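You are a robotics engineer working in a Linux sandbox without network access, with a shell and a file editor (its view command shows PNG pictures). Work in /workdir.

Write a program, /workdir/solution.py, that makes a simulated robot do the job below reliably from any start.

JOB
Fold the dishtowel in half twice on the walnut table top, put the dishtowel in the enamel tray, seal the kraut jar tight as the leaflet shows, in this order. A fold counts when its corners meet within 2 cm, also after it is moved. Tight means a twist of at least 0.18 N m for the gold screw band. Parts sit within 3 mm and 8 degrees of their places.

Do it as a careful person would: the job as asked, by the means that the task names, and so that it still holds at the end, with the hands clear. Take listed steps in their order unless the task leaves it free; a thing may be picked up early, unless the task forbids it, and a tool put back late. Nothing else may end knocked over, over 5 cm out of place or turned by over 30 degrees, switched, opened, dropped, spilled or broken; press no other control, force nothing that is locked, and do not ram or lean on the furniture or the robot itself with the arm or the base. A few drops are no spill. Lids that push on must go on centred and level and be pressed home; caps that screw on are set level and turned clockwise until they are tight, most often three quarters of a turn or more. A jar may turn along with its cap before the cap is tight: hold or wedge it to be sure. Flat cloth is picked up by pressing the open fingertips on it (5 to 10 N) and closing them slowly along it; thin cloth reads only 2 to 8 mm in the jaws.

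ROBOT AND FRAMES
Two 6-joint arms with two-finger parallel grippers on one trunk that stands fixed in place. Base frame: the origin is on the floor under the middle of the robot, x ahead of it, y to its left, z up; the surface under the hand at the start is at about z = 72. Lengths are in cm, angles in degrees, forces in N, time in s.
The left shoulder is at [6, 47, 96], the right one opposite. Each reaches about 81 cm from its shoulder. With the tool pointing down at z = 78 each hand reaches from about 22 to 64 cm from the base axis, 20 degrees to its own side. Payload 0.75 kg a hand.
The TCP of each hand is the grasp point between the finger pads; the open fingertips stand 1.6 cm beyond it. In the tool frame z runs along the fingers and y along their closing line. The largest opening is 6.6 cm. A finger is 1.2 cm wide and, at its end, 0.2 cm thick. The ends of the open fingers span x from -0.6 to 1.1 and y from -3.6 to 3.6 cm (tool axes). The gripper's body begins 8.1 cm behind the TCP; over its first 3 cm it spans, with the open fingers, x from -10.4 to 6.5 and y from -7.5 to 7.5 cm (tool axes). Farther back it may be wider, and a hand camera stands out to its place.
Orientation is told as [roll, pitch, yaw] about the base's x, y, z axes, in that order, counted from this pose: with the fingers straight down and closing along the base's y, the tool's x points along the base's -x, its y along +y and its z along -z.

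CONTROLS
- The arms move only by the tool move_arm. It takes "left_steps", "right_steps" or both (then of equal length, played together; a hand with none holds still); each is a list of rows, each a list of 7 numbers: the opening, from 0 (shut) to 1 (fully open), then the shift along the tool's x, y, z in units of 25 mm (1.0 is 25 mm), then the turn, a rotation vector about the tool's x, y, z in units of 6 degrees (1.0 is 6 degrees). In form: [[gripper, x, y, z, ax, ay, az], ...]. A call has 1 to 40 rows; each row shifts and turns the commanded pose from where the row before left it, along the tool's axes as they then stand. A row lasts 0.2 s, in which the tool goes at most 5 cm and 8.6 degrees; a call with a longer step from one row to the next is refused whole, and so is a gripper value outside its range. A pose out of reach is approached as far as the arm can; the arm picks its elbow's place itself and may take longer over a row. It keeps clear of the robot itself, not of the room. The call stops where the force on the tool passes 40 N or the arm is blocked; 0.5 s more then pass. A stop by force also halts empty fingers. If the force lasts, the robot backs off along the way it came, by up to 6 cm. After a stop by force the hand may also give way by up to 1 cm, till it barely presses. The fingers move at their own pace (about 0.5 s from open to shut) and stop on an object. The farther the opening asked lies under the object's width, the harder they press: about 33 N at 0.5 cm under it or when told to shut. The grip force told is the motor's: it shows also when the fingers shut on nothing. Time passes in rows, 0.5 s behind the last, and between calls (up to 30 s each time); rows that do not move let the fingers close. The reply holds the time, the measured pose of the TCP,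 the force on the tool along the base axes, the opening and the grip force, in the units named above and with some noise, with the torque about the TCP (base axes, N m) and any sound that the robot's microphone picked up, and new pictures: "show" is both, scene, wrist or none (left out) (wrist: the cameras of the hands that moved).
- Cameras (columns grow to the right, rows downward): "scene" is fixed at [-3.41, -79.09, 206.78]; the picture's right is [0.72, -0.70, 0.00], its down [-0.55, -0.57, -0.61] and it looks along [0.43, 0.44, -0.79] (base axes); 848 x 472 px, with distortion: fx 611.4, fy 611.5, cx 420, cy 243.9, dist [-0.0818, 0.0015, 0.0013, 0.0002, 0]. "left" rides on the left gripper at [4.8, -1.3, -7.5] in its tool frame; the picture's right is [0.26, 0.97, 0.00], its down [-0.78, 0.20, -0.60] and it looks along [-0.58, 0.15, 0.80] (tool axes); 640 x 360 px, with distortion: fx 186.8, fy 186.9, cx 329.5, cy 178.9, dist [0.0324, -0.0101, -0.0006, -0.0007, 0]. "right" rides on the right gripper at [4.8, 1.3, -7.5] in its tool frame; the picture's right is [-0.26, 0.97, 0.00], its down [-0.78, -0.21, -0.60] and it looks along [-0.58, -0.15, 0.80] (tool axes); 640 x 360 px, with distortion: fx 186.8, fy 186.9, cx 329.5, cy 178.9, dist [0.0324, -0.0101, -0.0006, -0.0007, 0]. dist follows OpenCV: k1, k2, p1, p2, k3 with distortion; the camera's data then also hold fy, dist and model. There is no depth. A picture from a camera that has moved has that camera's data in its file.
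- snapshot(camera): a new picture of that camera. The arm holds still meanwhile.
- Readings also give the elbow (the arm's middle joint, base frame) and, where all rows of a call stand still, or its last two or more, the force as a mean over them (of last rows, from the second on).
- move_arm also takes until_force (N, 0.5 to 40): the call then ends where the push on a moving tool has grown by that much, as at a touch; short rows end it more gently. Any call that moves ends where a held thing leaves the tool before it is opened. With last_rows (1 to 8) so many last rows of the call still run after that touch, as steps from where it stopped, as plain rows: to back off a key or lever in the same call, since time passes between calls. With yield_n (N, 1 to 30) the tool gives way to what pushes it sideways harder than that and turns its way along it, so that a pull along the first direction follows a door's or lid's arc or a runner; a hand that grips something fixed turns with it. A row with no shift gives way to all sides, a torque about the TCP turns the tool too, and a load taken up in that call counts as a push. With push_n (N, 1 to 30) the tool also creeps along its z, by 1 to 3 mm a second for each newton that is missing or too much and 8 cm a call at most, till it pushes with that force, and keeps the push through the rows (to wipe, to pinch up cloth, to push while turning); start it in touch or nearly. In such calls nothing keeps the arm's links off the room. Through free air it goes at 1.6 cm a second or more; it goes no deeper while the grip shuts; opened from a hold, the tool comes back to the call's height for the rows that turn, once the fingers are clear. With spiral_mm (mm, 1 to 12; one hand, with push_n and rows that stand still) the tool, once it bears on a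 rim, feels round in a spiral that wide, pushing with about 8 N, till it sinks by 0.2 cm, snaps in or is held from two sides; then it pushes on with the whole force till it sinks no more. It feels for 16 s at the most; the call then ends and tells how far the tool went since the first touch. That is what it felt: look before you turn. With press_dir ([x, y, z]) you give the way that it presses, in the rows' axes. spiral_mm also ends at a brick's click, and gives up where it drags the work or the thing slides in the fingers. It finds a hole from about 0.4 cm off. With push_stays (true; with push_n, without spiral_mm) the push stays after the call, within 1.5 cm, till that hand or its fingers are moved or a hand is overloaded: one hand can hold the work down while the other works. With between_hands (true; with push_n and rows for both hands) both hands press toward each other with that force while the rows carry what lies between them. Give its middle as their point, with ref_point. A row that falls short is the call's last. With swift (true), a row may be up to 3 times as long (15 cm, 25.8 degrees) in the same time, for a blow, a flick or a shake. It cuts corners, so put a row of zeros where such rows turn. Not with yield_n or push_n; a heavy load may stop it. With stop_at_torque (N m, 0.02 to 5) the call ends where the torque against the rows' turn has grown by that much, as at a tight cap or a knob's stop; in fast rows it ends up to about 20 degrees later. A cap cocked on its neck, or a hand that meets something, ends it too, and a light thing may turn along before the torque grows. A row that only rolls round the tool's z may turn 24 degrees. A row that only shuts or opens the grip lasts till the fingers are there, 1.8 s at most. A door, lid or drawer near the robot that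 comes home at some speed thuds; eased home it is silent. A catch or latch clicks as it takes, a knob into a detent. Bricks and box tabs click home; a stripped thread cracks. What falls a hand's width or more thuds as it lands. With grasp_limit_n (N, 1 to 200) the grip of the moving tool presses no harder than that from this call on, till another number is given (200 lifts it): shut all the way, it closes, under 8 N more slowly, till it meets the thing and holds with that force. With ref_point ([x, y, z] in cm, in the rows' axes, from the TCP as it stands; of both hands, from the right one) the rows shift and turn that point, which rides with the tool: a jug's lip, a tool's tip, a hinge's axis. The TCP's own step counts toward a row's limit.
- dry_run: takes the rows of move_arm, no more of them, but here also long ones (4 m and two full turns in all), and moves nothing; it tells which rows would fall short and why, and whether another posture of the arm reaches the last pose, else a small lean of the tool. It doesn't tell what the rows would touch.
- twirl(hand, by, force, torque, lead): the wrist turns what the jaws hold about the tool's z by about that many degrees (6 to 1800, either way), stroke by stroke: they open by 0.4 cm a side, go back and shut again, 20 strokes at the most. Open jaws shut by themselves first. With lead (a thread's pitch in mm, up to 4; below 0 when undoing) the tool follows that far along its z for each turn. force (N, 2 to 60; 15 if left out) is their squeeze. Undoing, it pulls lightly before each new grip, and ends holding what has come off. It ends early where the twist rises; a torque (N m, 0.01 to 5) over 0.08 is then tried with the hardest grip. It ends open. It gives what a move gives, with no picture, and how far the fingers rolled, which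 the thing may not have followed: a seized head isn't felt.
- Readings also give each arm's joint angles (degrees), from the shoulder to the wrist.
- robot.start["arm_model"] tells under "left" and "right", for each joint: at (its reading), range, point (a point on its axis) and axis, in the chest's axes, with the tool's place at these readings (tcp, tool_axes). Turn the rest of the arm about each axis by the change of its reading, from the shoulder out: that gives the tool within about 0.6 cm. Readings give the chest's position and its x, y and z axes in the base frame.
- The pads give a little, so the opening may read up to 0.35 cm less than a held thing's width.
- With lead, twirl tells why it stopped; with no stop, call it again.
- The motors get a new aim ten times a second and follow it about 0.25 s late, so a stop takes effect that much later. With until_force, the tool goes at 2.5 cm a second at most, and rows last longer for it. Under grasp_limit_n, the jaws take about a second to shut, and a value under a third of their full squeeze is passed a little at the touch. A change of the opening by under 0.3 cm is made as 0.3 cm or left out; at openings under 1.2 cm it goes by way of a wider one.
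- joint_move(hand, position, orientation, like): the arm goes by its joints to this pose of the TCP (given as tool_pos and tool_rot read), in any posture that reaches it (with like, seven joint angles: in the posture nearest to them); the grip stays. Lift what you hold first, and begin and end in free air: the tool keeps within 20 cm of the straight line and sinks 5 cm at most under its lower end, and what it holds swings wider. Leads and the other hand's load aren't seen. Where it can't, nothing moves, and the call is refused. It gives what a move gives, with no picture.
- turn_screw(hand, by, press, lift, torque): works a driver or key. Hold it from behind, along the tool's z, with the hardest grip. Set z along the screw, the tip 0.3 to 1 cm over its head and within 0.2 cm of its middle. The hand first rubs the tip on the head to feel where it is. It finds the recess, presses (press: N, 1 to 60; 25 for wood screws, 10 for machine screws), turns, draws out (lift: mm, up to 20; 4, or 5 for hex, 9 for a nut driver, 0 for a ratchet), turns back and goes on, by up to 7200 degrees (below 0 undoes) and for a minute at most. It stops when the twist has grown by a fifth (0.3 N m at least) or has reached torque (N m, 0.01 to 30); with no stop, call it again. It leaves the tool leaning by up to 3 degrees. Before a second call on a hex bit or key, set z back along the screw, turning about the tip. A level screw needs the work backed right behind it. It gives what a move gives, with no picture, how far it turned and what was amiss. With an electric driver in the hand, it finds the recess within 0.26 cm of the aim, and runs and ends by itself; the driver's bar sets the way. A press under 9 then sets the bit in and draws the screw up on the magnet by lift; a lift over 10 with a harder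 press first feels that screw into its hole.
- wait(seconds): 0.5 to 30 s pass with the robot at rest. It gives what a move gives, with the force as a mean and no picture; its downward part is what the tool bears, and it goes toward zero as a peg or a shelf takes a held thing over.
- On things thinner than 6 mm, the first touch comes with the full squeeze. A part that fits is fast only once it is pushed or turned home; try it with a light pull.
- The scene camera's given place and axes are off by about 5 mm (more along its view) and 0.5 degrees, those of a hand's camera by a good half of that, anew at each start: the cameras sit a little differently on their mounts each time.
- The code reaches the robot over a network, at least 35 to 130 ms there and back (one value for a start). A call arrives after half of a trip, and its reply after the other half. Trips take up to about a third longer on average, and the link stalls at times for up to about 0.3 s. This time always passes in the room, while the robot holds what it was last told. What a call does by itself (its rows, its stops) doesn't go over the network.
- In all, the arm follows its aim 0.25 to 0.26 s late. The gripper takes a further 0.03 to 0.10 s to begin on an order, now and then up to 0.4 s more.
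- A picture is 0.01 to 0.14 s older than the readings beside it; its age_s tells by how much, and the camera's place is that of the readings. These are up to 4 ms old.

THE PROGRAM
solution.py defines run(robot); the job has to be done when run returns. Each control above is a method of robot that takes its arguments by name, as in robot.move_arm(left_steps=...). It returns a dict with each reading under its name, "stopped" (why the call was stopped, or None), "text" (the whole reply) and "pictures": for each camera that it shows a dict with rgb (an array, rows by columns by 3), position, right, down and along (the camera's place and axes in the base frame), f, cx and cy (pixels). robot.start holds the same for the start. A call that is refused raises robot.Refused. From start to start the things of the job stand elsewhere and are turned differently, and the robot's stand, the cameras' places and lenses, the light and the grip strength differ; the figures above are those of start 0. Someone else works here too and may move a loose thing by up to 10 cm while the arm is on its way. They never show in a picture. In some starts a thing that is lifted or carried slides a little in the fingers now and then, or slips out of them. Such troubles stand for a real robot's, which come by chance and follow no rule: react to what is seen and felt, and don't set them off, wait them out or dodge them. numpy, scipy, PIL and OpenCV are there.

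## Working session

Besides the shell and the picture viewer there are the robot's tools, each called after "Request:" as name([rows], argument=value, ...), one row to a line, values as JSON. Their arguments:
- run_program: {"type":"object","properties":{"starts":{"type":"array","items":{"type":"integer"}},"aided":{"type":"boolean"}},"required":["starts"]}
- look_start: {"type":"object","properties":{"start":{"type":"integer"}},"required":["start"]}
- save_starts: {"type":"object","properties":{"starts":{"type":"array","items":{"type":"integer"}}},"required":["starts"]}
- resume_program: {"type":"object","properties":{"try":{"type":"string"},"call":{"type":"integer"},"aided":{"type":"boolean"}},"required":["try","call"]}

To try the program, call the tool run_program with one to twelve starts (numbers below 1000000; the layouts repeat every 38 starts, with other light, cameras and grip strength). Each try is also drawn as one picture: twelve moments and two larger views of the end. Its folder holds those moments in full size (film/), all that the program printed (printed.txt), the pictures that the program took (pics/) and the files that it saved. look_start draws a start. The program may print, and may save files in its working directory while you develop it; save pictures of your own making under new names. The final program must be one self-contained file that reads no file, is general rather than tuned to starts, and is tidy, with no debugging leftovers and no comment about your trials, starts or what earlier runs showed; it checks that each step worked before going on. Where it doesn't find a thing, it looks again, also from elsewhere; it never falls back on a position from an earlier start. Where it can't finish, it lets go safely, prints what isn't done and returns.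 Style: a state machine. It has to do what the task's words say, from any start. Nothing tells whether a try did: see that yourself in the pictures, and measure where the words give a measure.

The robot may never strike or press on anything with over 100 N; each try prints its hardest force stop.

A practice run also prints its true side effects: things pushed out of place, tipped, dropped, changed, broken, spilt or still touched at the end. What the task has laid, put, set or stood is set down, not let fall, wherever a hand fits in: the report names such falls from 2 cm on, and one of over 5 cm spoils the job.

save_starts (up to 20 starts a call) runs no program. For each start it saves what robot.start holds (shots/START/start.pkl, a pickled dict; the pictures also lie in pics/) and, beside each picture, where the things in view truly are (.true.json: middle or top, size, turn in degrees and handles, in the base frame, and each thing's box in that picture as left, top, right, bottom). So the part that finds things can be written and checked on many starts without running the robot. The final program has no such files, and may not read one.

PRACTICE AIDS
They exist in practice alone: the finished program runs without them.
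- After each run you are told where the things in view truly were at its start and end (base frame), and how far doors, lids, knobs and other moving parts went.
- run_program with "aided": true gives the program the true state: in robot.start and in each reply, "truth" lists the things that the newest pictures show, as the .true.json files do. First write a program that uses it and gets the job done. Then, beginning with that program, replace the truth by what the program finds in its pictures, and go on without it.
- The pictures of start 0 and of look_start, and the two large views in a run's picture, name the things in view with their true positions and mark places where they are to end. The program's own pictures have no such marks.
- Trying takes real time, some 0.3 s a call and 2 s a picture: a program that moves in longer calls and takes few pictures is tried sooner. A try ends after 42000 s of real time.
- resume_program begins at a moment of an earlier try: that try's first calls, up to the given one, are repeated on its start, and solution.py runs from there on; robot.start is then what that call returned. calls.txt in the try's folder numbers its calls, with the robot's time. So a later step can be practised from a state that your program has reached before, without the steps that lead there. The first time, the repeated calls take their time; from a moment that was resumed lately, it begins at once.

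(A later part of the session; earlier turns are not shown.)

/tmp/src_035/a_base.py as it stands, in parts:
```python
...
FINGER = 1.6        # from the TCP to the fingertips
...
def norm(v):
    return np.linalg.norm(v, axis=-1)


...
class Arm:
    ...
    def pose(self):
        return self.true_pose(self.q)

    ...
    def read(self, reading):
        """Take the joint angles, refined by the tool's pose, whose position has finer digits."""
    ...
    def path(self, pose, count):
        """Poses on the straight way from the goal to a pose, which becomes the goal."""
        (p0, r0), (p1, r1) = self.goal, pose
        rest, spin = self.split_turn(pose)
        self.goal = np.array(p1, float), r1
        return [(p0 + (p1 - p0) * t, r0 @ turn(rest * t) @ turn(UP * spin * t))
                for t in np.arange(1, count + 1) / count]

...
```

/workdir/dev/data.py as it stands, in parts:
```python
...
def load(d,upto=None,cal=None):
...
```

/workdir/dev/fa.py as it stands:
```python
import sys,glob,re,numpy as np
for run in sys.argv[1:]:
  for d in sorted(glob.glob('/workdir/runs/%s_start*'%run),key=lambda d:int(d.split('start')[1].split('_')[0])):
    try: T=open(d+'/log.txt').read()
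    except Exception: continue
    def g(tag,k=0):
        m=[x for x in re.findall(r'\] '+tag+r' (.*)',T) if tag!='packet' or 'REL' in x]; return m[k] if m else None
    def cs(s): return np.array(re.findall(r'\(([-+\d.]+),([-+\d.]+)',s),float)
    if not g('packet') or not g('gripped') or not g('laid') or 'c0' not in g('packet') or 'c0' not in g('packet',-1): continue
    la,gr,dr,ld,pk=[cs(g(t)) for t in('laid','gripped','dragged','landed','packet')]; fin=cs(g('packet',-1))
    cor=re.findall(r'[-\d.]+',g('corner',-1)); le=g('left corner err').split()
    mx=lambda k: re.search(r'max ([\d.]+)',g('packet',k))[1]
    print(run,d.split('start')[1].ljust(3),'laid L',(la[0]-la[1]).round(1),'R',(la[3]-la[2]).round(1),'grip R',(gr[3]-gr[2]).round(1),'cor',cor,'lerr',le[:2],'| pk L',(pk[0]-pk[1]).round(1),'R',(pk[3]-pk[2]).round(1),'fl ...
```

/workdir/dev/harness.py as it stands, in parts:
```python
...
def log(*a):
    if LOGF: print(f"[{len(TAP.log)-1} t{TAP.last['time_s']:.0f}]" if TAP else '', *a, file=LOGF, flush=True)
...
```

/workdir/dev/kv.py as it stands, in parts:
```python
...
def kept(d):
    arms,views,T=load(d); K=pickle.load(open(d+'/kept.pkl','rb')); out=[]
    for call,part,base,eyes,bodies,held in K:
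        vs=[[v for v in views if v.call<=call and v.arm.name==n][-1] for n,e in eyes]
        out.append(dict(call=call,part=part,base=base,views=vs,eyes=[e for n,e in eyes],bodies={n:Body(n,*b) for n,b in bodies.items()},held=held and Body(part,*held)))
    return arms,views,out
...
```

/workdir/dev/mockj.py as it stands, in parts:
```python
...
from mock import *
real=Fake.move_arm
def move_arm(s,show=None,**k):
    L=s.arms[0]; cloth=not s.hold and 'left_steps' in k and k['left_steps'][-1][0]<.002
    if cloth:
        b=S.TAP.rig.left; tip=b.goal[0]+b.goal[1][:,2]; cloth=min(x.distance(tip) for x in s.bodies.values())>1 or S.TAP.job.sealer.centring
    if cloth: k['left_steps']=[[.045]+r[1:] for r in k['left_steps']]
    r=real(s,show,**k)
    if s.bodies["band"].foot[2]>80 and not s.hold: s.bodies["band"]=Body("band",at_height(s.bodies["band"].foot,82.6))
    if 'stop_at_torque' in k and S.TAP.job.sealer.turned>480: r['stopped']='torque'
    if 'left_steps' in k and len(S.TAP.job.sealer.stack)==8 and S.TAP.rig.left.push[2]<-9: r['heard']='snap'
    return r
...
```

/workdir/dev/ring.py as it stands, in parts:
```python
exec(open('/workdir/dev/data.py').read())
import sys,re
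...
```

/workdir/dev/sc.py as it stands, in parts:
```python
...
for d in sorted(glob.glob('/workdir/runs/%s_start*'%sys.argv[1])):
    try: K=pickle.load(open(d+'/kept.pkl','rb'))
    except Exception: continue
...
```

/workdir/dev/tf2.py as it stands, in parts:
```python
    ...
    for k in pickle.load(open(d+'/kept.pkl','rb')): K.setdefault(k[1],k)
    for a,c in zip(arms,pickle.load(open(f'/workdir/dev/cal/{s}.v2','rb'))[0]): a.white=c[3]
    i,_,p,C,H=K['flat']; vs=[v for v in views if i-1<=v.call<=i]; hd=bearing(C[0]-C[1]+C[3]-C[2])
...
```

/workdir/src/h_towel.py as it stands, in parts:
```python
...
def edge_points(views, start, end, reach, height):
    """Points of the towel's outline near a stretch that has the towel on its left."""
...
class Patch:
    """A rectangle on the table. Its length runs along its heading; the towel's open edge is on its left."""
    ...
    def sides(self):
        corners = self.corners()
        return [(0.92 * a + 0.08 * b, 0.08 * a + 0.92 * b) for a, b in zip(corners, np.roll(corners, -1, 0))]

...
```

```bash
cd /workdir; python3 - <<'E'
s=open('dev/fa.py').read()
s=s.replace("fin=cs(g('packet',-1))","fin=cs(g('packet',-1))\n    if min(map(len,(la,gr,pk,fin)))<4: continue")
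s=s.replace("r'\\(([-+\\d.]+),([-+\\d.]+)'","r'\\(([-+\\d.]+),([-+\\d.]+)'")
s=s.replace("if tag!='packet' or 'REL' in x","if tag not in('packet','gripped','laid') or 'c0' in x")
open('dev/fa.py','w').write(s)
E
python3 dev/fa.py 035 036 041 | sed "s/'//g"
```

```text
035 0   laid L [1.9 0.1] R [0.8 0.1] grip R [0.8 0.2] cor [-1.4, 4.9] lerr [-0.08, 0.24] | pk L [1.6 0.2] R [-0.2  0. ] flap [-0.1 -0. ] 1.6 | end [-0.6  0. ] 1.5
035 1   laid L [1.5 0.3] R [0.7 0.1] grip R [0.6 0.1] cor [-1.7, 4.6] lerr [-0.08, 0.64] | pk L [1.4 0.4] R [-0.1 -0.1] flap [0.8 0. ] 1.5 | end [-0.2  0. ] 1.2
035 2   laid L [1.6 0.7] R [0.9 0.5] grip R [1.  0.5] cor [-1.2, 5.4] lerr [-0.16, 0.86] | pk L [1.4 0.6] R [-0.5  0.4] flap [ 0.2 -0.1] 1.6 | end [ 0.  -0.2] 1.4
035 3   laid L [1.7 0.3] R [0.8 0.2] grip R [0.7 0.2] cor [-1.5, 4.7] lerr [0.51, 0.26] | pk L [1.6 0.2] R [-0.1  0.2] flap [ 0.4 -0.2] 1.6 | end [-0.6  0.2] 1.3
035 4   laid L [ 2.2 -0.1] R [0.5 0. ] grip R [0.5 0.2] cor [-1.3, 4.7] lerr [0.15, 0.29] | pk L [1.6 0.2] R [-0.1  0.3] flap [ 0.2 -0. ] 1.6 | end [-0.6  0.6] 1.5
035 5   laid L [ 2.3 -0.2] R [1.1 0.8] grip R [0.9 0.5] cor [-1.1, 4.6] lerr [0.1, 0.58] | pk L [ 2. -0.] R [-0.3  0.5] flap [-0.  -2.4] 3.1 | end [-1.  -2.6] 3.5
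035 7   laid L [1.4 0.5] R [0.9 0.1] grip R [1.  0.1] cor [-1.5, 5.] lerr [0.02, 0.39] | pk L [1.4 0.6] R [-0.4  0.1] flap [ 0.1 -0.2] 1.4 | end [-0.4  0.2] 1.3
035 8   laid L [1.9 0.1] R [1.1 0.8] grip R [0.8 0.5] cor [-1.3, 5.] lerr [0.42, -0.37] | pk L [1.8 0. ] R [-0.3  0.5] flap [-0.  -0.4] 1.7 | end [-0.9 -0.4] 1.7
035 11  laid L [1.8 0.3] R [0.7 0.5] grip R [0.5 0.4] cor [-0.8, 4.9] lerr [-0.09, 0.33] | pk L [1.6 0.4] R [-0.1  0.3] flap [-0.2 -0.2] 1.6 | end [-1.4  0.5] 2.2
035 14  laid L [1.7 0.3] R [0.7 0. ] grip R [ 1.3 -0.1] cor [-1.4, 5.3] lerr [0.12, 0.42] | pk L [1.4 0.2] R [-0.4  0. ] flap [ 0.4 -0.2] 1.4 | end [-0.  -0.2] 1.2
035 44  laid L [1.7 0.5] R [0.9 0.7] grip R [0.4 0.5] cor [-0.8, 4.8] lerr [-0.3, 0.28] | pk L [1.6 0.4] R [-0.1  0.4] flap [-0.   0.1] 1.7 | end [-0.8  0.4] 1.5
036 11  laid L [1.8 0.2] R [1.  0.7] grip R [0.6 0.4] cor [-1.4, 4.6] lerr [-0.19, 0.13] | pk L [1.6 0.2] R [-0.4  0.6] flap [0.  0.3] 1.5 | end [-1.   0.4] 1.7
036 12  laid L [1.6 0.4] R [1.  0.6] grip R [0.8 0.4] cor [-1.1, 5.3] lerr [-0.13, 0.57] | pk L [1.6 0.2] R [-0.3  0.2] flap [-0.   0.3] 1.5 | end [-0.8  0.3] 1.5
036 15  laid L [1.5 0.2] R [0.8 0.1] grip R [0.5 0.2] cor [-1.5, 4.3] lerr [0.35, 0.08] | pk L [1.4 0.2] R [-0.3  0.2] flap [0.4 0.2] 1.3 | end [-0.4  0.4] 1.2
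036 17  laid L [ 2.2 -0.1] R [1.2 1.2] grip R [0.8 0.6] cor [-0.6, 4.7] lerr [0.46, -0.28] | pk L [1.8 0. ] R [-0.3  0.4] flap [-0.8  0. ] 1.8 | end [-2.4  0.8] 3.5
036 26  laid L [1.7 0.3] R [0.7 0.5] grip R [0.5 0.2] cor [-1., 5.4] lerr [0.02, 0.3] | pk L [1.6 0.4] R [-0.3  0.2] flap [0.2 0.2] 1.6 | end [-0.3  0.3] 1.3
036 29  laid L [1.8 0.4] R [0.9 0.4] grip R [0.4 0.5] cor [-1.3, 4.5] lerr [-0.27, -0.22] | pk L [1.6 0.4] R [-0.1  0.4] flap [-0.   0.1] 1.6 | end [-0.4  0.3] 1.3
036 37  laid L [1.6 0.2] R [0.7 0.2] grip R [0.5 0.4] cor [-0.9, 4.5] lerr [-0.4, -0.25] | pk L [1.6 0.2] R [-0.   0.1] flap [ 0. -0.] 1.5 | end [-0.9 -0. ] 1.6
036 39  laid L [1.2 0.7] R [0.9 0.1] grip R [0.7 0. ] cor [-1.7, 4.7] lerr [-0.2, 0.89] | pk L [1.  0.6] R [-0.3  0. ] flap [0.2 0.4] 1.3 | end [-0.4  0.9] 1.5
041 0   laid L [1.7 0.4] R [0.8 0.1] grip R [0.7 0.2] cor [-1.4, 4.7] lerr [-0.17, 0.35] | pk L [1.4 0.4] R [-0.2  0.2] flap [-0.1  0.2] 1.4 | end [-0.2  0.2] 1.4
041 1   laid L [1.4 0.2] R [0.8 0.2] grip R [0.6 0.3] cor [-1.3, 4.4] lerr [-0.03, 0.45] | pk L [1.4 0.2] R [-0.3  0.4] flap [0.8 0.3] 1.7 | end [0.  0.8] 1.3
041 2   laid L [1.6 0.4] R [1.  0.7] grip R [0.7 0.8] cor [-0.6, 4.9] lerr [-0.28, 0.57] | pk L [1.6 0.4] R [-0.2  0.6] flap [ 0.5 -0.4] 1.6 | end [ 0.1 -0.2] 1.4
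041 3   laid L [ 2.2 -0.1] R [0.4 0.3] grip R [0.3 0.3] cor [-1., 4.9] lerr [0.53, 0.06] | pk L [1.6 0. ] R [0.  0.4] flap [ 1.3 -0.8] 2.3 | end [ 0.3 -0.4] 1.1
041 4   laid L [ 2.3 -0.2] R [1.  1.4] grip R [0.4 1. ] cor [-0.8, 5.1] lerr [0.43, 0.07] | pk L [ 2.  -0.2] R [-0.2  0.9] flap [ 0.2 -0.8] 2.1 | end [-0.2 -0.6] 1.6
041 5   laid L [1.7 0.4] R [1.  0.7] grip R [0.5 0.6] cor [-1.4, 4.4] lerr [-0.17, 0.87] | pk L [1.6 0.2] R [-0.4  0.5] flap [0.  0.4] 1.6 | end [-0.3  0.2] 1.5
041 7   laid L [1.5 0.2] R [0.8 0.4] grip R [0.6 0.3] cor [-1.2, 4.9] lerr [0.13, 0.22] | pk L [1.6 0. ] R [-0.2  0.3] flap [ 0.1 -0. ] 1.5 | end [-0.  -0.1] 1.6
041 8   laid L [6.6 4.7] R [0.3 0.1] grip R [0.  0.1] cor [-0.2, 5.1] lerr [3.29, 2.54] | pk L [8. 6.] R [0.2 0.1] flap [1.4 3. ] 10.1 | end [-3.4  2.4] 5.8
041 11  laid L [1.8 0.2] R [0.9 0.6] grip R [0.7 0.8] cor [-1.2, 4.4] lerr [-0.16, 0.04] | pk L [1.6 0.2] R [-0.3  0.7] flap [-0.   0.2] 1.6 | end [-0.2  0.2] 1.1
041 14  laid L [1.4 0.2] R [1.3 1. ] grip R [0.8 0.4] cor [-0.7, 4.9] lerr [0.1, 0.39] | pk L [1.4 0.2] R [-0.3  0.2] flap [-0.2  0.3] 1.4 | end [-0.6  0.1] 1.2
041 15  laid L [1.6 0.3] R [0.7 0.2] grip R [0.5 0.3] cor [-1.5, 4.6] lerr [0.29, 0.21] | pk L [1.4 0.4] R [-0.2  0.3] flap [0.  0.6] 1.5 | end [-0.6  0.9] 1.7
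041 29  laid L [1.5 0.5] R [0.6 0.6] grip R [0.4 0.5] cor [-0.4, 5.1] lerr [-0.35, -0.17] | pk L [1.6 0.4] R [0.  0.5] flap [-0.3 -0.2] 1.6 | end [-0.3 -0.2] 1.2
```

```bash
cd /workdir; for r in 035 036 041; do for d in runs/${r}_start*; do p=$(grep -h "\] plan" $d/log.txt | tail -1 | sed 's/.*plan//'); f=$(grep -h "\] flat" $d/log.txt | tail -1| sed 's/.*flat err//' | cut -c1-22); l=$(grep -h "\] laid \[" $d/log.txt | head -1| sed 's/.*laid//'); echo "${d##*/}" | sed 's/_start/:/' | tr '\n' ' '; echo "$p |$f |$l" | sed 's/  */ /g' | cut -c1-170; done; done
```

```text
035:0  [-2. 0.] [0, 0] [38.5 -6.13] 90 3.3 5 | [ 0.3 -0.39] -0.6 40 | [1.9 0.8] c0(+20.9,+6.8,0.1) c3(+19.0,+6.7,0.1) c2(-19.8,+6.7,0.1) c1(-19.0,+6.8,0.2)
035:1  [-2. 0.] [0, 0] [37. -6.18] 90 1.8 8 | [ 0.11 -0.35] -1.0 40 | [1.5 0.7] c0(+20.9,+6.6,0.1) c3(+19.4,+6.3,0.1) c2(-19.8,+6.5,0.1) c1(-19.1,+6.6,0.2)
035:11  [0. 0.] [0, 0] [32.5 -5.18] 90 3.4 2 | [ 0.29 -0.37] -0.1 40 | [1.8 0.9] c0(+21.2,+6.3,0.1) c3(+19.4,+6.0,0.1) c2(-19.6,+6.6,0.1) c1(-18.9,+7.1,0.2)
035:14  [0. 0.] [0, 0] [34. -4.6] 90 3.8 8 | [ 0.04 -0.32] -0.3 40 | [1.7 0.7] c0(+21.1,+6.1,0.1) c3(+19.4,+5.8,0.1) c2(-19.6,+6.7,0.1) c1(-18.9,+6.7,0.3)
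035:2  [0. 0.] [0, 0] [35.5 -9.45] 90 5.3 2 | [-0.07 -0.86] -1.6 40 | [1.7 0.9] c0(+21.1,+6.8,0.1) c3(+19.5,+6.1,0.1) c2(-19.9,+5.6,0.1) c1(-19.0,+6.1,0.2)
035:3  [0. 0.] [0, 0] [34. 4.83] 90 3.4 32 | [ 0.07 -0.16] -1.1 40 | [1.7 0.8] c0(+20.9,+6.4,0.1) c3(+19.2,+6.1,0.1) c2(-20.2,+6.3,0.1) c1(-19.4,+6.5,0.2)
035:4  [0. 0.] [0, 0] [34. -1.17] 90 3.8 17 | [ 0.34 -0.35] -1.0 40 | [2.2 0.5] c0(+21.1,+6.8,0.1) c3(+18.9,+6.9,0.1) c2(-19.6,+6.7,0.1) c1(-19.1,+6.7,0.3)
035:44  [0. 0.] [0, 0] [35.5 -5.98] 90 5.3 8 | [ 0.29 -0.77] -1.1 40 | [1.8 1.1] c0(+21.3,+6.7,0.1) c3(+19.6,+6.2,0.1) c2(-19.7,+5.9,0.1) c1(-18.8,+6.6,0.1)
035:5  [0. 0.] [0, 0] [34. -3.28] 90 3.1 11 | [-0.13 -0.59] -1.4 40 | [2.3 1.4] c0(+21.4,+6.2,0.1) c3(+19.1,+6.4,0.1) c2(-19.6,+5.8,0.1) c1(-18.5,+6.6,0.2)
035:7  [0. 0.] [0, 0] [32.5 -2.88] 90 2.3 8 | [ 0.26 -0.36] -0.8 40 | [1.5 0.9] c0(+21.4,+6.5,0.2) c3(+20.0,+6.0,0.1) c2(-19.7,+6.9,0.1) c1(-18.8,+7.0,0.3)
035:8  [-8. 0.] [0, 0] [ 35.5 -12.07] 90 3.7 2 | [ 0.84 -0.12] -0.8 40 | [1.9 1.4] c0(+20.8,+7.5,0.1) c3(+18.9,+7.4,0.1) c2(-20.3,+6.5,0.1) c1(-19.2,+7.3,0.2)
036:11  [0. 0.] [0, 0] [32.5 -6.08] 90 3.8 2 | [ 0.21 -0.41] 0.0 40. | [1.8 1.2] c0(+21.2,+6.4,0.1) c3(+19.4,+6.2,0.1) c2(-19.9,+6.4,0.1) c1(-18.9,+7.1,0.2)
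036:12  [0. 0.] [0, 0] [31. 5.27] 90 3.4 38 | [-0.09 -0.9 ] -2.0 40 | [1.6 1.2] c0(+21.4,+6.7,0.1) c3(+19.8,+6.3,0.1) c2(-19.5,+5.8,0.1) c1(-18.5,+6.4,0.2)
036:13  | |
036:15  [-8. 0.] [0, 0] [37. -8.54] 90 1.8 8 | [0.41 0.12] -0.6 40.2 | [1.5 0.8] c0(+20.6,+7.0,0.1) c3(+19.1,+6.8,0.1) c2(-20.3,+7.0,0.1) c1(-19.5,+7.1,0.2)
036:17  [0. 0.] [0, 0] [34. -4.15] 90 2.8 11 | [0.27 0.42] 0.3 40.2 | [2.2 1.7] c0(+20.8,+6.5,0.1) c3(+18.6,+6.6,0.1) c2(-20.5,+6.0,0.1) c1(-19.3,+7.2,0.1)
036:21  [0. 0.] [0, 0] [46. -0.78] 98 2.4 55 | [ 0.39 -0.45] -1.0 40 | [1.6 6.2] c0(+21.1,+7.3,0.2) c3(+19.9,+6.2,0.1) c2(-20.1,+5.4,0.1) c1(-14.2,+7.5,0.2)
036:26  [-4. 0.] [0, 0] [ 34. -11.4] 90 3.4 8 | [ 0.31 -0.7 ] -1.3 40 | [1.7 0.9] c0(+21.2,+7.0,0.1) c3(+19.5,+6.7,0.1) c2(-19.7,+6.2,0.1) c1(-19.0,+6.7,0.2)
036:29  [0. 0.] [0, 0] [31. 4.29] 90 3.5 29 | [ 0.92 -0.92] -1.6 40 | [1.8 1. ] c0(+21.5,+7.2,0.1) c3(+19.7,+6.8,0.1) c2(-19.5,+6.7,0.1) c1(-18.6,+7.1,0.2)
036:31  [-2. -2.] [0, 0] [31. -6.] 90 2.5 8 | |
036:33  [0. 0.] [0, 0] [34. -5.25] 90 3.5 2 | [ 0.67 -0.78] -1.0 40 | [3.4 6.1] c0(+21.5,+7.3,0.1) c3(+18.1,+7.2,0.1) c2(-21.3,+1.1,0.1) c1(-18.7,+6.6,0.1)
036:37  [0. 0.] [0, 0] [34. 3.25] 90 2.9 41 | [ 0.77 -1.02] -1.5 40 | [1.6 0.7] c0(+21.6,+7.2,0.1) c3(+20.0,+7.0,0.1) c2(-19.1,+6.9,0.1) c1(-18.4,+7.1,0.2)
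036:39  [-2. 0.] [0, 0] [37. -7.15] 90 2.0 8 | [ 0.14 -0.45] -0.9 40 | [1.4 0.9] c0(+21.3,+6.0,0.2) c3(+20.1,+5.3,0.1) c2(-19.8,+6.5,0.1) c1(-18.9,+6.6,0.2)
041:0  [-2. 2.] [0, 0] [38.5 -6.18] 90 3.3 8 | [ 0.31 -0.38] -0.6 40 | [1.7 0.8] c0(+21.0,+6.9,0.1) c3(+19.3,+6.5,0.1) c2(-19.7,+6.8,0.1) c1(-18.9,+6.9,0.2)
041:1  [-2. 0.] [0, 0] [37. -7.18] 90 1.8 8 | [ 0.09 -0.36] -0.9 40 | [1.4 0.8] c0(+21.0,+6.6,0.1) c3(+19.6,+6.4,0.1) c2(-19.9,+6.3,0.1) c1(-19.1,+6.5,0.2)
041:11  [0. 0.] [0, 0] [32.5 -6.18] 90 4.9 2 | [ 0.29 -0.37] -0.2 40 | [1.8 1.1] c0(+21.2,+6.8,0.1) c3(+19.4,+6.6,0.1) c2(-19.7,+6.5,0.1) c1(-18.8,+7.1,0.2)
041:14  [0. 0.] [0, 0] [34. -4.6] 90 3.8 8 | [ 0.06 -0.33] -0.3 40 | [1.4 1.6] c0(+21.2,+6.0,0.1) c3(+19.8,+5.8,0.1) c2(-20.1,+5.9,0.1) c1(-18.8,+6.9,0.2)
041:15  [-8. 0.] [0, 0] [38.5 -8.18] 90 2.7 8 | [0.44 0.1 ] -0.4 40.2 | [1.6 0.7] c0(+20.6,+7.0,0.1) c3(+19.0,+6.7,0.1) c2(-20.2,+7.0,0.1) c1(-19.5,+7.2,0.2)
041:2  [0. 0.] [0, 0] [35.5 -9.45] 90 5.3 2 | [-0.11 -0.82] -1.5 40 | [1.6 1.1] c0(+21.0,+7.2,0.1) c3(+19.4,+6.8,0.1) c2(-19.9,+5.6,0.1) c1(-18.9,+6.3,0.2)
041:29  [0. 0.] [0, 0] [31. 4.82] 90 3.3 32 | [ 0.89 -1.01] -1.5 40 | [1.6 0.8] c0(+21.7,+7.3,0.1) c3(+20.2,+6.8,0.1) c2(-19.0,+6.5,0.1) c1(-18.4,+7.1,0.1)
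041:3  [0. 0.] [0, 0] [34. 4.83] 90 3.1 35 | [ 0.08 -0.16] -1.0 40 | [2.2 0.5] c0(+21.0,+6.5,0.1) c3(+18.8,+6.6,0.1) c2(-19.5,+6.5,0.1) c1(-19.1,+6.8,0.2)
041:4  [0. 0.] [0, 0] [34. -1.17] 90 3.8 20 | [ 0.36 -0.37] -1.0 40 | [2.3 1.7] c0(+21.0,+6.7,0.1) c3(+18.7,+6.9,0.1) c2(-20.0,+5.3,0.1) c1(-19.0,+6.7,0.1)
041:5  [0. 0.] [0, 0] [35.5 -6.28] 82 2.5 8 | [-0.15 -0.62] -1.4 40 | [1.7 1.2] c0(+21.4,+6.5,0.1) c3(+19.7,+6.1,0.1) c2(-19.6,+5.7,0.1) c1(-18.6,+6.4,0.2)
041:7  [0. 0.] [0, 0] [32.5 -2.88] 90 2.3 11 | [ 0.26 -0.35] -0.7 40 | [1.5 0.9] c0(+20.8,+6.7,0.1) c3(+19.3,+6.5,0.1) c2(-20.1,+6.2,0.1) c1(-19.3,+6.6,0.2)
041:8  [-8. 0.] [0, 0] [ 35.5 -12.07] 90 3.7 2 | [ 0.79 -0.13] -0.7 40 | [8.1 0.3] c0(+19.9,+6.4,0.1) c3(+13.3,+1.7,0.1) c2(-18.9,+7.4,0.1) c1(-18.6,+7.5,0.2)
```

```bash
cd /workdir; cat dev/data.py; cat dev/src.py; sed -n 1,110p src/b_view.py
```

```text
exec(open('/workdir/dev/src.py').read())
NAMES=dict(weight='stoneware pickle weight',gasket='orange jar gasket',lid='white airlock lid',band='gold screw band',bung='black rubber bung',chamber='clear airlock chamber',bell='green airlock bell',cap='red airlock cap',jar='kraut jar',board='airlock parts board',tray='enamel tray',towel='dishtowel',leaflet='kraut jar leaflet',table='walnut table top')
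SURVEYS={s:f'/workdir/runs/020_start{s}' for s in(0,1,2,7,9,11,15,18,20,22,29,34)}; SURVEYS.update({s:f'/workdir/runs/013_start{s}' for s in(6,8,10,13)}); SURVEYS.update({s:f'/workdir/runs/009_start{s}' for s in(3,4,5,14)})
def load(d,upto=None,cal=None):
    L=pickle.load(open(d+'/log.pkl','rb')); s=int(d.split('start')[-1].split('_')[0]); arms=[Arm(n,L[0][2]) for n in('left','right')]
    f=d+'/cal.pkl' if os.path.exists(d+'/cal.pkl') else f'/workdir/dev/cal/{s}.pkl'
    for a,c in zip(arms,pickle.load(open(f,'rb'))): a.offsets,a.sag,a.mount=c
    views=[];T={}
    for i,e in enumerate(L[:upto]):
        r=e[2]
        for t in r.get('truth') or []: T[t['name']]=t
        if 'left_tool_pos' in r:
            for a in arms: a.read(r)
        for a in arms:
            if a.name in (r.get('pictures') or {}): v=View(r['pictures'][a.name],a); v.call=i; v.T={k:T[n] for k,n in NAMES.items() if n in T}; views.append(v)
    for a in arms:
        if any(v.arm is a for v in views): balance_white(a,views[:30])
    return arms,views,{k:T[n] for k,n in NAMES.items() if n in T}
def draw(v,bodies,c=None,r=60,k=4,others=()):
    p=v.project(bodies[0].middle if c is None else c); M=np.array([[-k,0,k*(r+p[0])],[0,-k,k*(r+p[1])]],float)
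    im=cv2.warpAffine(v.rgb,M,(int(2*r*k),int(2*r*k)),flags=cv2.INTER_CUBIC)
    for b in bodies:
        P=b.edges(v,list(bodies)+list(others))[0]
        for q in v.project(P)@M[:,:2].T+M[:,2]: cv2.circle(im,(int(round(q[0])),int(round(q[1]))),1,(255,0,255),-1)
    return im[...,::-1]
def sheet(ims,n=4,f='v/a.png'):
    ims=list(ims); ims+=[ims[0]*0]*(-len(ims)%n); cv2.imwrite(f,np.vstack([np.hstack(ims[i:i+n]) for i in range(0,len(ims),n)]))
def profile(pairs,r1,z0,z1,st=.02,others=()):
    """pairs: (body, view). mean edginess over (r,z) on the half facing the eye and the far half"""
    R=np.arange(.1,r1,st);Z=np.arange(z1,z0,-st); acc=np.zeros((2,len(Z),len(R))); n=acc*0
    for b,v in pairs:
        f=unit(np.cross(b.axis,np.cross(v.eye-b.foot,b.axis))); s=np.cross(b.axis,f)
        for th in np.arange(0,6.28,.2):
            P=b.foot+Z[:,None,None]*b.axis+R[None,:,None]*(np.cos(th)*f+np.sin(th)*s); px,nn=v.normals(P,np.cos(th)*s-np.sin(th)*f)
            ok=v.shows(px); k=int(np.cos(th)<0); e=v.edginess(px,nn); acc[k]+=np.minimum(e/(1-e),5)*ok; n[k]+=ok
    return acc/(n+1),R,Z
def show_profile(pairs,r1,z0,z1,st=.02,k=2):
    A,R,Z=profile(pairs,r1,z0,z1,st); A=A/A.max((1,2),keepdims=True); im=np.stack([A[0],(A[0]*A[1])**.5,A[1]],-1)**1.5
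    im=cv2.resize((im*255).astype(np.uint8),None,fx=k,fy=k,interpolation=cv2.INTER_CUBIC)
    for ring in pairs[0][0].rings:
        for r in ring[:2]:
            for z in ring[2:]: cv2.circle(im,(int(((r-.1)/st+.5)*k),int(((z1-z)/st+.5)*k)),3,(0,255,255),1)
    return im
import glob,pickle,sys,time,os
exec(''.join(open(f).read() for f in sorted(glob.glob('/workdir/src/[a-y]_*.py'))))
np.set_printoptions(precision=2,suppress=True,linewidth=190)
def log(*a): pass


# ---------------------------------------------------------------- pictures and calibration

COLOURS = {
    "weight": (120, 140, 178), "gasket": (215, 92, 45), "lid": (222, 220, 214), "band": (190, 155, 55),
    "bung": (30, 29, 29), "chamber": (168, 200, 226), "bell": (55, 135, 72), "cap": (210, 48, 42),
    "jar": (118, 136, 104), "board": (212, 175, 118), "towel": (55, 112, 116), "wood": (104, 70, 56),
}


@functools.cache
def colour_table():
    """For every colour, the chances of the materials, each seen in shade, light and glare."""
    def tone(rgb):
        level = np.log(rgb + 14.0)
        return np.stack([(level[..., 0] - level[..., 1]) / 0.06, (level[..., 2] - level[..., 1]) / 0.05,
                         level.mean(-1) / 0.16], -1).astype(np.float32)

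    cube = tone(np.indices((52, 52, 52)).reshape(3, -1).T * 5 + 2)
    table = []
    for name, colour in COLOURS.items():
        glares = {"bung": (0, 0.01, 0.03), "wood": (0, 0.02, 0.05, 0.12, 0.3, 0.7)}.get(name, (0, 0.01, 0.04, 0.12, 0.3))
        looks = [np.minimum(gain * (np.divide(colour, 255) ** 2.2 * light + glare), 1) ** (1 / 2.2) * 255
                 for gain in (0.6, 1, 1.8, 3) for light in (0.2, 0.5, 1) for glare in glares]
        chance = sum((1 + np.sum((cube - look) ** 2, 1) / 4) ** -4 for look in tone(np.array(looks)))
        table.append(chance / len(looks) * (3 if name == "wood" else 1))
    return dict(zip(COLOURS, (table / (np.sum(table, 0) + 1e-5)).reshape(-1, 52, 52, 52).astype(np.float32)))


def camera_axes(picture):
    u, _, vt = np.linalg.svd(np.array([picture["right"], picture["down"], picture["along"]]).T)
    return u @ vt


class View:
    """A picture with the true pose of its camera."""

    def __init__(self, picture, arm=None):
        self.rgb = np.ascontiguousarray(picture["rgb"])
        self.size = np.array(self.rgb.shape[1::-1])
        self.lens = np.array([[picture["f"], 0, picture["cx"]],
                              [0, picture.get("fy", picture["f"]), picture["cy"]], [0, 0, 1.0]])
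        self.distortion = np.array(picture.get("dist", np.zeros(5)), float)
        self.eye, self.axes = np.array(picture["position"], float), camera_axes(picture)
        self.arm = arm
        self.open = np.ones(self.rgb.shape[:2], np.uint8)       # where no finger is in the way
        if arm:
            self.q, self.width = arm.q.copy(), arm.width
            self.locate()

    def locate(self):
        self.tool = self.arm.true_pose(self.q)
        self.eye, self.axes = self.arm.camera_pose(self.q)
        self.open[:] = 1
        for side in (1, -1):
            self.mask_finger(self.tool, self.width, side)

    def mask_finger(self, tool, width, side):
        corners = (FINGER_SECTIONS + Y * width / 2) * [1, side, 1] @ tool[1].T + tool[0]
        for piece in zip(corners, corners[1:]):
            self.mask(np.vstack(piece))

    def mask(self, points):
        outline = cv2.convexHull(np.clip(self.project(points), -3000, 3000).astype(np.int32))
        cv2.fillConvexPoly(self.open, outline, 0)
        cv2.polylines(self.open, [outline], True, 0, 4)

    def project(self, points):
        local = (points - self.eye) @ self.axes
        depth = np.maximum(local[..., 2], 0.1 * norm(local) + 1e-6)
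        x, y = local[..., 0] / depth, local[..., 1] / depth
        k1, k2, p1, p2, k3 = self.distortion
        r = np.minimum(x * x + y * y, 4.5)
        radial = 1 + r * (k1 + r * (k2 + r * k3))
        bent = np.stack([x * radial + 2 * p1 * x * y + p2 * (r + 2 * x * x),
                         y * radial + 2 * p2 * x * y + p1 * (r + 2 * y * y)], -1)
        return bent * np.diag(self.lens)[:2] + self.lens[:2, 2]

    def flow(self, points):
        """How the points move in the picture for a shift along each axis."""
        return (self.project(points + 0.01 * np.eye(3)[:, None]) - self.project(points)) / 0.01

    def rays(self, pixels):
        pixels = np.asarray(pixels, float)
        flat = cv2.undistortPointsIter(pixels.reshape(-1, 1, 2), self.lens, self.distortion,
                                       None, None, (3, 20, 1e-6)).reshape(pixels.shape)
        return unit(np.concatenate([flat, np.ones_like(flat[..., :1])], -1) @ self.axes.T)

    def on_plane(self, pixels, z):
        rays = self.rays(pixels)
        return self.eye + rays * (z - self.eye[2]) / np.minimum(rays[..., 2:], -1e-3)

    def shows(self, pixels, margin=2):
        column, row = np.moveaxis(np.clip(pixels, 0, self.size - 1).astype(int), -1, 0)
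        return np.all((pixels > margin) & (pixels < self.size - 1 - margin), -1) & (self.open[row, column] > 0)

    @property
    @functools.lru_cache(10)
    def tones(self):
        """The picture with its shadows lifted, for finding edges."""
        return 255 * (cv2.GaussianBlur(self.rgb.astype(np.float32), (0, 0), 0.6) / 255) ** 0.7

    @property
    @functools.lru_cache(10)
    def slopes(self):
        """The structure tensor of the tones."""
        dx, dy = (cv2.Sobel(self.tones, -1, k, 1 - k) / 8 for k in (1, 0))
        return np.stack([(a * b).sum(-1) for a, b in ((dx, dx), (dx, dy), (dy, dy))], -1)
```

```bash
cd /workdir; cat > dev/pa.py <<'E'
exec(open('/workdir/dev/data.py').read())
import re
def load2(d,upto):
    s=int(d.split('start')[-1])
    if not os.path.exists(d+'/cal.pkl'): return None
    arms,views,T=load(d,upto)
    f=f'/workdir/dev/cal/{s}.v2'
    if os.path.exists(f) and len(views)<10:
        for a,c in zip(arms,pickle.load(open(f,'rb'))[0]): a.white=c[3]
    return arms,views,T
rows=[]
for run in sys.argv[1:]:
  for d in sorted(glob.glob('/workdir/runs/%s_start*'%run),key=lambda d:int(d.split('start')[1].split('_')[0])):
    if not os.path.exists(d+'/kept.pkl'): continue
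    K=pickle.load(open(d+'/kept.pkl','rb')); fl=[k for k in K if k[1]=='flat']; la=[k for k in K if k[1]=='laid']
    if not fl or not la: continue
    fl,la=fl[0],la[0]; L=pickle.load(open(d+'/log.pkl','rb'))
    i=next(i for i in range(fl[0],la[0]) if L[i][0]=='move_arm' and 'left_steps' in L[i][1] and L[i][1]['left_steps'][-1][0]==0)
    arms,views,T=load2(d,i); V=[v for v in views if v.call<=fl[0]][-2:]; p=Patch(*fl[2]); C=fl[3]; Q=Patch(*la[2]); D=la[3]
    out=[]; prof=[]
    E=[edge_points(V,*s,3,.2) for s in p.sides()]
    for a,side in zip(arms,(1,-1)):
        tip=a.pose[0]+FINGER*a.pose[1][:,2]; al=(tip-p.middle)@p.along; ac=(tip-p.middle)@p.across
        loc=[]
        for e in (E[0],E[2]):
            u=(e-p.middle)@p.along; w=(e-p.middle)@p.across; m=np.abs(u-al)<3; loc.append(np.median(w[m]) if m.any() else np.nan)
        out+= [ac-np.mean(loc), loc[1]-loc[0], tip[2]-72]
    lm=np.array([(D[0]-D[3])@Q.along,(D[0]-D[3])@Q.across,(D[1]-D[2])@Q.along,(D[1]-D[2])@Q.across])
    print(run,d.split('start')[1].ljust(3),'L off,width,z',np.round(out[:3],2),'R',np.round(out[3:],2),'mismatch',lm.round(1),flush=True)
    rows.append((out,lm,[((e-p.middle)@p.along,(e-p.middle)@p.across) for e in E]))
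pickle.dump(rows,open('/tmp/pa.pkl','wb'))
E
OMP_NUM_THREADS=1 python3 dev/pa.py 034 035 036 041
```

```text
034 0   L off,width,z [-0.02 30.07  0.12] R [-0.06 30.12  0.16] mismatch [1.4 0.3 0.9 0.1]
034 2   L off,width,z [ 0.   29.95  0.14] R [-0.01 29.95  0.25] mismatch [1.5 0.6 0.7 0.5]
034 3   L off,width,z [-0.62 29.71  0.01] R [ 0.15 29.81 -0.03] mismatch [ 2.2  0.   0.5 -0.1]
034 4   L off,width,z [-0.1  30.07  0.29] R [-0.16 30.17  0.27] mismatch [1.8 0.3 0.5 0.5]
034 5   L off,width,z [-0.15 30.25  0.34] R [-0.05 30.25  0.28] mismatch [ 2.4 -0.1  1.1  0.7]
034 6   L off,width,z [ 0.03 30.14  0.24] R [-0.14 30.14  0.24] mismatch [2.  0.1 1.2 0.5]
034 7   L off,width,z [-0.13 29.78  0.22] R [ nan  nan 0.28] mismatch [ 3.5 -0.4  3.3  5.2]
034 8   L off,width,z [-0.81 30.25  0.5 ] R [-0.27 30.35  0.47] mismatch [-0.4  4.9 -0.8  0.1]
034 11  L off,width,z [-0.06 30.03 -0.01] R [-0.03 29.93  0.06] mismatch [1.9 0.2 1.  0.6]
034 13  L off,width,z [ 0.07 29.93 -0.01] R [ 0.13 29.83  0.02] mismatch [1.5 0.7 0.9 0.5]
034 14  L off,width,z [-0.4  29.73 -0.07] R [-0.03 29.63  0.08] mismatch [1.4 1.  1.1 0.8]
034 44  L off,width,z [-0.01 30.08  0.15] R [-0.17 29.98  0.18] mismatch [1.9 0.2 0.8 0.5]
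035 0   L off,width,z [ 0.05 30.1   0.16] R [ 0.1  30.1   0.16] mismatch [1.9 0.1 0.8 0.1]
035 1   L off,width,z [-0.07 30.3   0.3 ] R [ 0.03 30.2   0.34] mismatch [1.5 0.3 0.7 0.1]
035 2   L off,width,z [ 0.08 29.9   0.19] R [ 0.01 30.    0.25] mismatch [1.6 0.7 0.8 0.5]
035 3   L off,width,z [ 0.07 29.6   0.03] R [ 0.23 29.8  -0.05] mismatch [1.7 0.3 0.8 0.2]
035 4   L off,width,z [-0.08 30.2   0.28] R [-0.01 30.2   0.22] mismatch [ 2.2 -0.1  0.5  0. ]
035 5   L off,width,z [-0.15 30.3   0.33] R [ 0.13 30.2   0.29] mismatch [ 2.3 -0.2  1.1  0.8]
035 7   L off,width,z [-0.1  30.    0.23] R [ 0.18 30.1   0.27] mismatch [1.4 0.5 0.9 0.1]
035 8   L off,width,z [-0.22 30.1   0.38] R [-0.19 30.4   0.43] mismatch [1.9 0.1 1.1 0.8]
035 11  L off,width,z [ 0.02 30.1   0.01] R [-0.01 29.9   0.07] mismatch [1.8 0.3 0.7 0.5]
035 14  L off,width,z [ 0.13 29.65 -0.06] R [ 0.49 29.6   0.06] mismatch [1.7 0.3 0.7 0. ]
035 44  L off,width,z [ 0.06 30.2   0.15] R [ 0.05 30.    0.19] mismatch [1.7 0.5 0.9 0.7]
036 11  L off,width,z [-0.04 30.05  0.  ] R [ 0.04 29.9   0.06] mismatch [1.8 0.2 1.  0.7]
036 12  L off,width,z [ 0.03 29.9   0.1 ] R [ 0.21 29.9   0.06] mismatch [1.6 0.4 1.  0.6]
036 15  L off,width,z [-0.22 30.2   0.21] R [ 0.19 30.3  -0.08] mismatch [1.5 0.2 0.8 0.1]
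036 17  L off,width,z [ 0.17 29.8  -0.06] R [ 0.23 29.6  -0.01] mismatch [ 2.2 -0.1  1.2  1.2]
036 21  L off,width,z [ 0.08 29.9   0.08] R [ 0.01 30.    0.12] mismatch [1.2 1.1 5.8 2. ]
036 26  L off,width,z [ 0.13 29.8   0.01] R [ 0.12 29.9   0.16] mismatch [1.7 0.3 0.7 0.5]
036 29  L off,width,z [-0.3  30.05  0.14] R [ 0.01 30.    0.12] mismatch [1.8 0.4 0.9 0.4]
036 33  L off,width,z [-0.19 30.3   0.36] R [ 0.09 30.2   0.43] mismatch [3.4 0.1 2.6 5.5]
036 37  L off,width,z [-0.07 30.2   0.27] R [ 0.19 30.    0.2 ] mismatch [1.6 0.2 0.7 0.2]
036 39  L off,width,z [-0.29 30.3   0.31] R [ 0.02 30.2   0.26] mismatch [1.2 0.7 0.9 0.1]
041 0   L off,width,z [ 0.15 30.1   0.16] R [ 0.08 30.    0.16] mismatch [1.7 0.4 0.8 0.1]
041 1   L off,width,z [-0.11 30.3   0.28] R [ 0.07 30.2   0.33] mismatch [1.4 0.2 0.8 0.2]
041 2   L off,width,z [ 0.19 29.9   0.16] R [ 0.23 29.9   0.22] mismatch [1.6 0.4 0.9 0.7]
041 3   L off,width,z [ 0.14 29.6   0.05] R [ 0.15 29.8  -0.02] mismatch [ 2.2 -0.1  0.4  0.3]
041 4   L off,width,z [-0.1  30.2   0.28] R [ 0.05 30.2   0.23] mismatch [ 2.3 -0.2  1.   1.4]
041 5   L off,width,z [-0.29 30.3   0.35] R [ 0.16 30.2   0.28] mismatch [1.7 0.4 1.  0.6]
041 7   L off,width,z [-0.03 29.9   0.21] R [-0.03 30.1   0.27] mismatch [1.5 0.2 0.8 0.4]
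041 8   L off,width,z [-0.03 30.1   0.37] R [-0.19 30.4   0.46] mismatch [6.6 4.7 0.3 0.1]
041 11  L off,width,z [ 0.06 30.1  -0.03] R [ 0.07 29.9   0.08] mismatch [1.8 0.2 0.9 0.6]
041 14  L off,width,z [ 0.12 29.75 -0.05] R [ 0.32 29.7   0.07] mismatch [1.4 0.2 1.3 1. ]
041 15  L off,width,z [-0.03 30.2   0.22] R [ 0.02 30.3  -0.03] mismatch [1.6 0.3 0.7 0.2]
041 29  L off,width,z [-0.03 30.    0.11] R [ 0.14 30.    0.13] mismatch [1.5 0.5 0.6 0.6]
```

```bash
cd /workdir; cat > dev/pb.py <<'E'
import glob,pickle,sys,os,numpy as np
np.set_printoptions(precision=1,suppress=True,linewidth=190)
def C(r): return np.array([t for t in r['truth'] if t['name']=='dishtowel'][0]['own_corners'])
for run in sys.argv[1:]:
  for d in sorted(glob.glob('/workdir/runs/%s_start*'%run),key=lambda d:int(d.split('start')[1].split('_')[0])):
    if not os.path.exists(d+'/kept.pkl'): continue
    K=pickle.load(open(d+'/kept.pkl','rb')); fl=[k for k in K if k[1]=='flat']; la=[k for k in K if k[1]=='laid']
    if not fl or not la: continue
    fl,la=fl[0],la[0]; L=pickle.load(open(d+'/log.pkl','rb'))
    i=next(i for i in range(fl[0],la[0]) if L[i][0]=='move_arm' and 'left_steps' in L[i][1] and L[i][1]['left_steps'][-1][0]==0)
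    r=L[i-1][2]; j=i+bool(L[i][2]['stopped']); q=L[j][2]; u=L[j+1][2]
    try: m=(C(q)-C(r))[:,0]; m2=(C(u)-C(r))[:,0]
    except Exception: continue
    f=lambda r,s: np.array(r.get(s+'_mean force',r[s+'_wrist_force'])).round().astype(int)
    D=la[3]; print(run,d.split('start')[1].ljust(3),f(r,'left'),f(r,'right'),'L',m[[0,3]],'R',m[[1,2]],'lift',m2[[0,3,1,2]],q['left_gripper_width'],q['right_gripper_width'],'S'*(j>i),'mis',round(np.linalg.norm(D[0]-D[3]),1),round(np.linalg.norm(D[1]-D[2]),1))
E
python3 dev/pb.py 034 035 036 041
```

```text
034 0   [ 4 -4 14] [ 9  5 15] L [ 2.4 -2.6] R [ 2.2 -2.5] lift [ 2.5 -2.5  2.2 -2.4] 0.23 0.21  mis 1.4 0.9
034 2   [ 12 -13  14] [12  6 15] L [ 2.3 -2.8] R [ 2.2 -2.6] lift [ 2.7 -2.4  2.  -2.6] 0.48 0.63  mis 1.6 0.9
034 3   [ 7 -6 13] [-1 -1 15] L [ 3.2 -2.5] R [ 2.2 -2.3] lift [ 3.2 -2.4  1.9 -2.7] 0.21 0.46  mis 2.2 0.5
034 4   [ 9 -6 17] [ 8  7 14] L [ 2.3 -2.1] R [ 2.6 -2.1] lift [ 2.7 -2.1  2.4 -2.1] 0.25 0.23 S mis 1.8 0.7
034 5   [ 4 -3 15] [ 9  7 14] L [ 2.4 -2.4] R [ 2.4 -2.4] lift [ 2.4 -2.4  2.3 -2.3] 0.7 0.6  mis 2.4 1.3
034 6   [10 -9 16] [ 4  3 13] L [ 2.2 -2.5] R [ 2.4 -2.4] lift [ 2.7 -2.4  2.1 -2.4] 0.68 0.6  mis 2.0 1.3
034 7   [ 8 -7 14] [ 2  2 14] L [ 2.4 -2.3] R [ 2.4 -2.3] lift [ 2.5 -2.2  2.4 -1.9] 0.66 0.82  mis 3.5 6.2
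034 8   [  9 -10  15] [-7 -4 14] L [ 1.7 -3.4] R [ 2.5 -2.2] lift [ 1.7 -3.5  2.1 -2.1] 0.2 0.65  mis 4.9 0.8
034 11  [ 12 -14  13] [-2  0 12] L [ 2.2 -2.7] R [ 2.4 -2.3] lift [ 2.7 -2.5  2.1 -2.5] 0.67 0.43  mis 1.9 1.2
034 13  [ 7 -6 11] [ 9  5 13] L [ 2.1 -2.5] R [ 2.3 -2.5] lift [ 2.6 -2.5  2.3 -2.4] 0.46 0.42  mis 1.7 1.0
034 14  [ 13 -10  11] [ 3  3 12] L [ 2.6 -2.9] R [ 2.4 -2.5] lift [ 3.4 -2.4  2.2 -2.5] 0.5 0.22  mis 1.7 1.4
034 44  [ 15 -12  14] [10  7 14] L [ 2.3 -2.6] R [ 2.5 -2.4] lift [ 2.7 -2.6  2.2 -2.4] 0.82 0.82  mis 1.9 0.9
035 0   [-1  2 14] [10  6 15] L [ 2.6 -2.5] R [ 2.2 -2.5] lift [ 2.7 -2.5  2.1 -2.5] 0.21 0.43  mis 1.9 0.8
035 1   [-7  6 14] [ 7  3 16] L [ 2.9 -2.1] R [ 2.3 -2.3] lift [ 3.1 -2.1  2.  -2.3] 0.22 0.63  mis 1.5 0.7
035 2   [ 3 -2 13] [ 4  2 11] L [ 2.1 -3. ] R [ 2.3 -2.3] lift [ 2.9 -2.5  1.8 -2.5] 0.69 0.48  mis 1.7 0.9
035 3   [-3  2 12] [ 7  5 15] L [ 2.4 -2.3] R [ 2.  -2.6] lift [ 2.6 -2.4  2.  -2.7] 0.7 0.22  mis 1.7 0.8
035 4   [11 -7 16] [10  8 18] L [ 2.7 -2.6] R [ 2.3 -2.3] lift [ 2.8 -2.6  2.  -2.1] 0.21 0.67  mis 2.2 0.5
035 5   [-2  2 14] [ 3  2 15] L [ 2.5 -2.6] R [ 2.1 -2.7] lift [ 2.7 -2.3  2.  -2.5] 0.6 0.2  mis 2.3 1.4
035 7   [ 9 -6 15] [ 3  4 13] L [ 2.2 -2.6] R [ 2.3 -2.5] lift [ 2.3 -2.3  2.  -2.4] 0.7 0.62  mis 1.5 0.9
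035 8   [ 10 -14  17] [-4 -4 16] L [ 2.2 -2.9] R [ 2.4 -2. ] lift [ 2.7 -2.3  1.6 -2.3] 0.37 0.58  mis 1.9 1.4
035 11  [ 6 -6 12] [ 6  3 12] L [ 2.2 -2.5] R [ 2.5 -2.4] lift [ 2.8 -2.3  2.  -2.7] 0.48 0.41  mis 1.8 0.9
035 14  [ 11 -10  12] [ 4  2 10] L [ 2.5 -2.4] R [ 1.6 -3.1] lift [ 2.7 -2.3  1.7 -2.9] 0.22 0.22  mis 1.7 0.7
035 44  [ 13 -11  14] [ 8  5 15] L [ 2.3 -2.6] R [ 2.1 -2.5] lift [ 2.7 -2.6  2.2 -2.5] 0.21 0.19 S mis 1.8 1.1
036 11  [ 10 -10  14] [0 0 8] L [ 2.2 -2.5] R [ 2.4 -2.3] lift [ 2.6 -2.5  2.1 -2.4] 0.36 0.41  mis 1.8 1.2
036 12  [ 1  0 13] [10 10 13] L [ 2.2 -2.3] R [ 2.2 -2.7] lift [ 2.6 -2.4  2.  -2.8] 0.7 0.62  mis 1.6 1.2
036 15  [ 12 -13  15] [ 3  2 10] L [ 2.6 -2.4] R [ 1.9 -2.9] lift [ 2.4 -2.4  2.  -2.7] 0.21 0.21  mis 1.5 0.8
036 17  [ 13 -10  15] [ 4  4 12] L [ 2.1 -2.5] R [ 2.3 -2.5] lift [ 2.5 -2.6  2.  -2.6] 0.68 0.76  mis 2.2 1.7
036 21  [ 4 -6 14] [-4 -4  8] L [ 2.3 -2.3] R [ 7.8 -4.3] lift [ 2.5 -2.5  6.2 -4.1] 0.62 0.57  mis 1.6 6.2
036 26  [-1  1 11] [-1  0 12] L [ 2.5 -2.5] R [ 2.5 -2.4] lift [ 2.8 -2.5  1.9 -2.5] 0.21 0.45  mis 1.7 0.9
036 29  [-3  1 15] [ 3  3 10] L [ 2.5 -2.4] R [ 2.  -2.6] lift [ 3.  -2.1  2.  -2.5] 0.68 0.73  mis 1.8 1.0
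036 33  [ 0  1 16] [ 8  7 14] L [ 2.6 -1.5] R [ 2.2 -6.2] lift [ 2.7 -1.5  2.  -6.2] 0.21 0.21  mis 3.4 6.1
036 37  [-2  2 16] [ 1  0 14] L [ 2.7 -2.4] R [ 2.2 -2.7] lift [ 2.9 -2.4  2.  -2.5] 0.25 0.47  mis 1.6 0.7
036 39  [ 17 -16  14] [ 6  4 14] L [ 2.6 -2.5] R [ 2.4 -2.4] lift [ 2.7 -2.   2.3 -2.4] 0.62 0.57  mis 1.4 0.9
041 0   [-7  7 15] [12  8 15] L [ 2.2 -2.5] R [ 2.4 -2.5] lift [ 2.5 -2.5  2.  -2.5] 0.36 0.29  mis 1.7 0.8
041 1   [ 13 -10  16] [-1 -1 12] L [ 2.6 -2.5] R [ 2.2 -2.5] lift [ 2.7 -2.5  1.8 -2.6] 0.23 0.25  mis 1.4 0.8
041 2   [-2  3 15] [ 8  5 18] L [ 2.3 -2.4] R [ 2.1 -2.8] lift [ 2.4 -2.4  1.6 -2.7] 0.33 0.27  mis 1.6 1.1
041 3   [ 8 -5 14] [ 1  1 14] L [ 2.4 -2.5] R [ 2.  -2.9] lift [ 2.5 -2.5  1.9 -2.8] 0.3 0.27  mis 2.2 0.5
041 4   [-7  6 15] [ 7  6 16] L [ 2.4 -2.4] R [ 2.2 -2.6] lift [ 2.9 -2.4  2.1 -2.5] 0.51 0.38  mis 2.3 1.7
041 5   [ 8 -7 13] [ 6  5 15] L [ 2.3 -2.3] R [ 2.1 -2.6] lift [ 2.7 -2.3  2.1 -2.5] 0.4 0.44  mis 1.7 1.2
041 7   [ 7 -6 15] [-4 -4 11] L [ 2.8 -2.4] R [ 2.2 -2.5] lift [ 2.6 -2.6  1.8 -2.5] 0.2 0.35  mis 1.5 0.9
041 8   [ 7 -9 18] [-3 -4 15] L [ 4.  -2.7] R [ 2.2 -2.1] lift [ 4.  -3.5  1.8 -2.1] 0.26 0.2 S mis 8.1 0.3
041 11  [  9 -11  13] [ 5  5 10] L [ 2.2 -2.6] R [ 2.4 -2.5] lift [ 2.6 -2.5  2.1 -2.6] 0.31 0.38  mis 1.8 1.1
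041 14  [ 5 -4 12] [ 6  5 12] L [ 2.1 -2.7] R [ 2.1 -2.7] lift [ 2.4 -2.5  2.  -2.7] 0.29 0.22  mis 1.4 1.6
041 15  [ 13 -13  14] [ 3  2 11] L [ 2.1 -2.6] R [ 2.3 -2.6] lift [ 2.3 -2.8  1.7 -2.8] 0.42 0.27  mis 1.6 0.7
041 29  [ 3 -1 16] [ 7  6 11] L [ 2.6 -2.3] R [ 2.4 -2.6] lift [ 2.7 -2.2  2.1 -2.7] 0.29 0.4  mis 1.6 0.8
```

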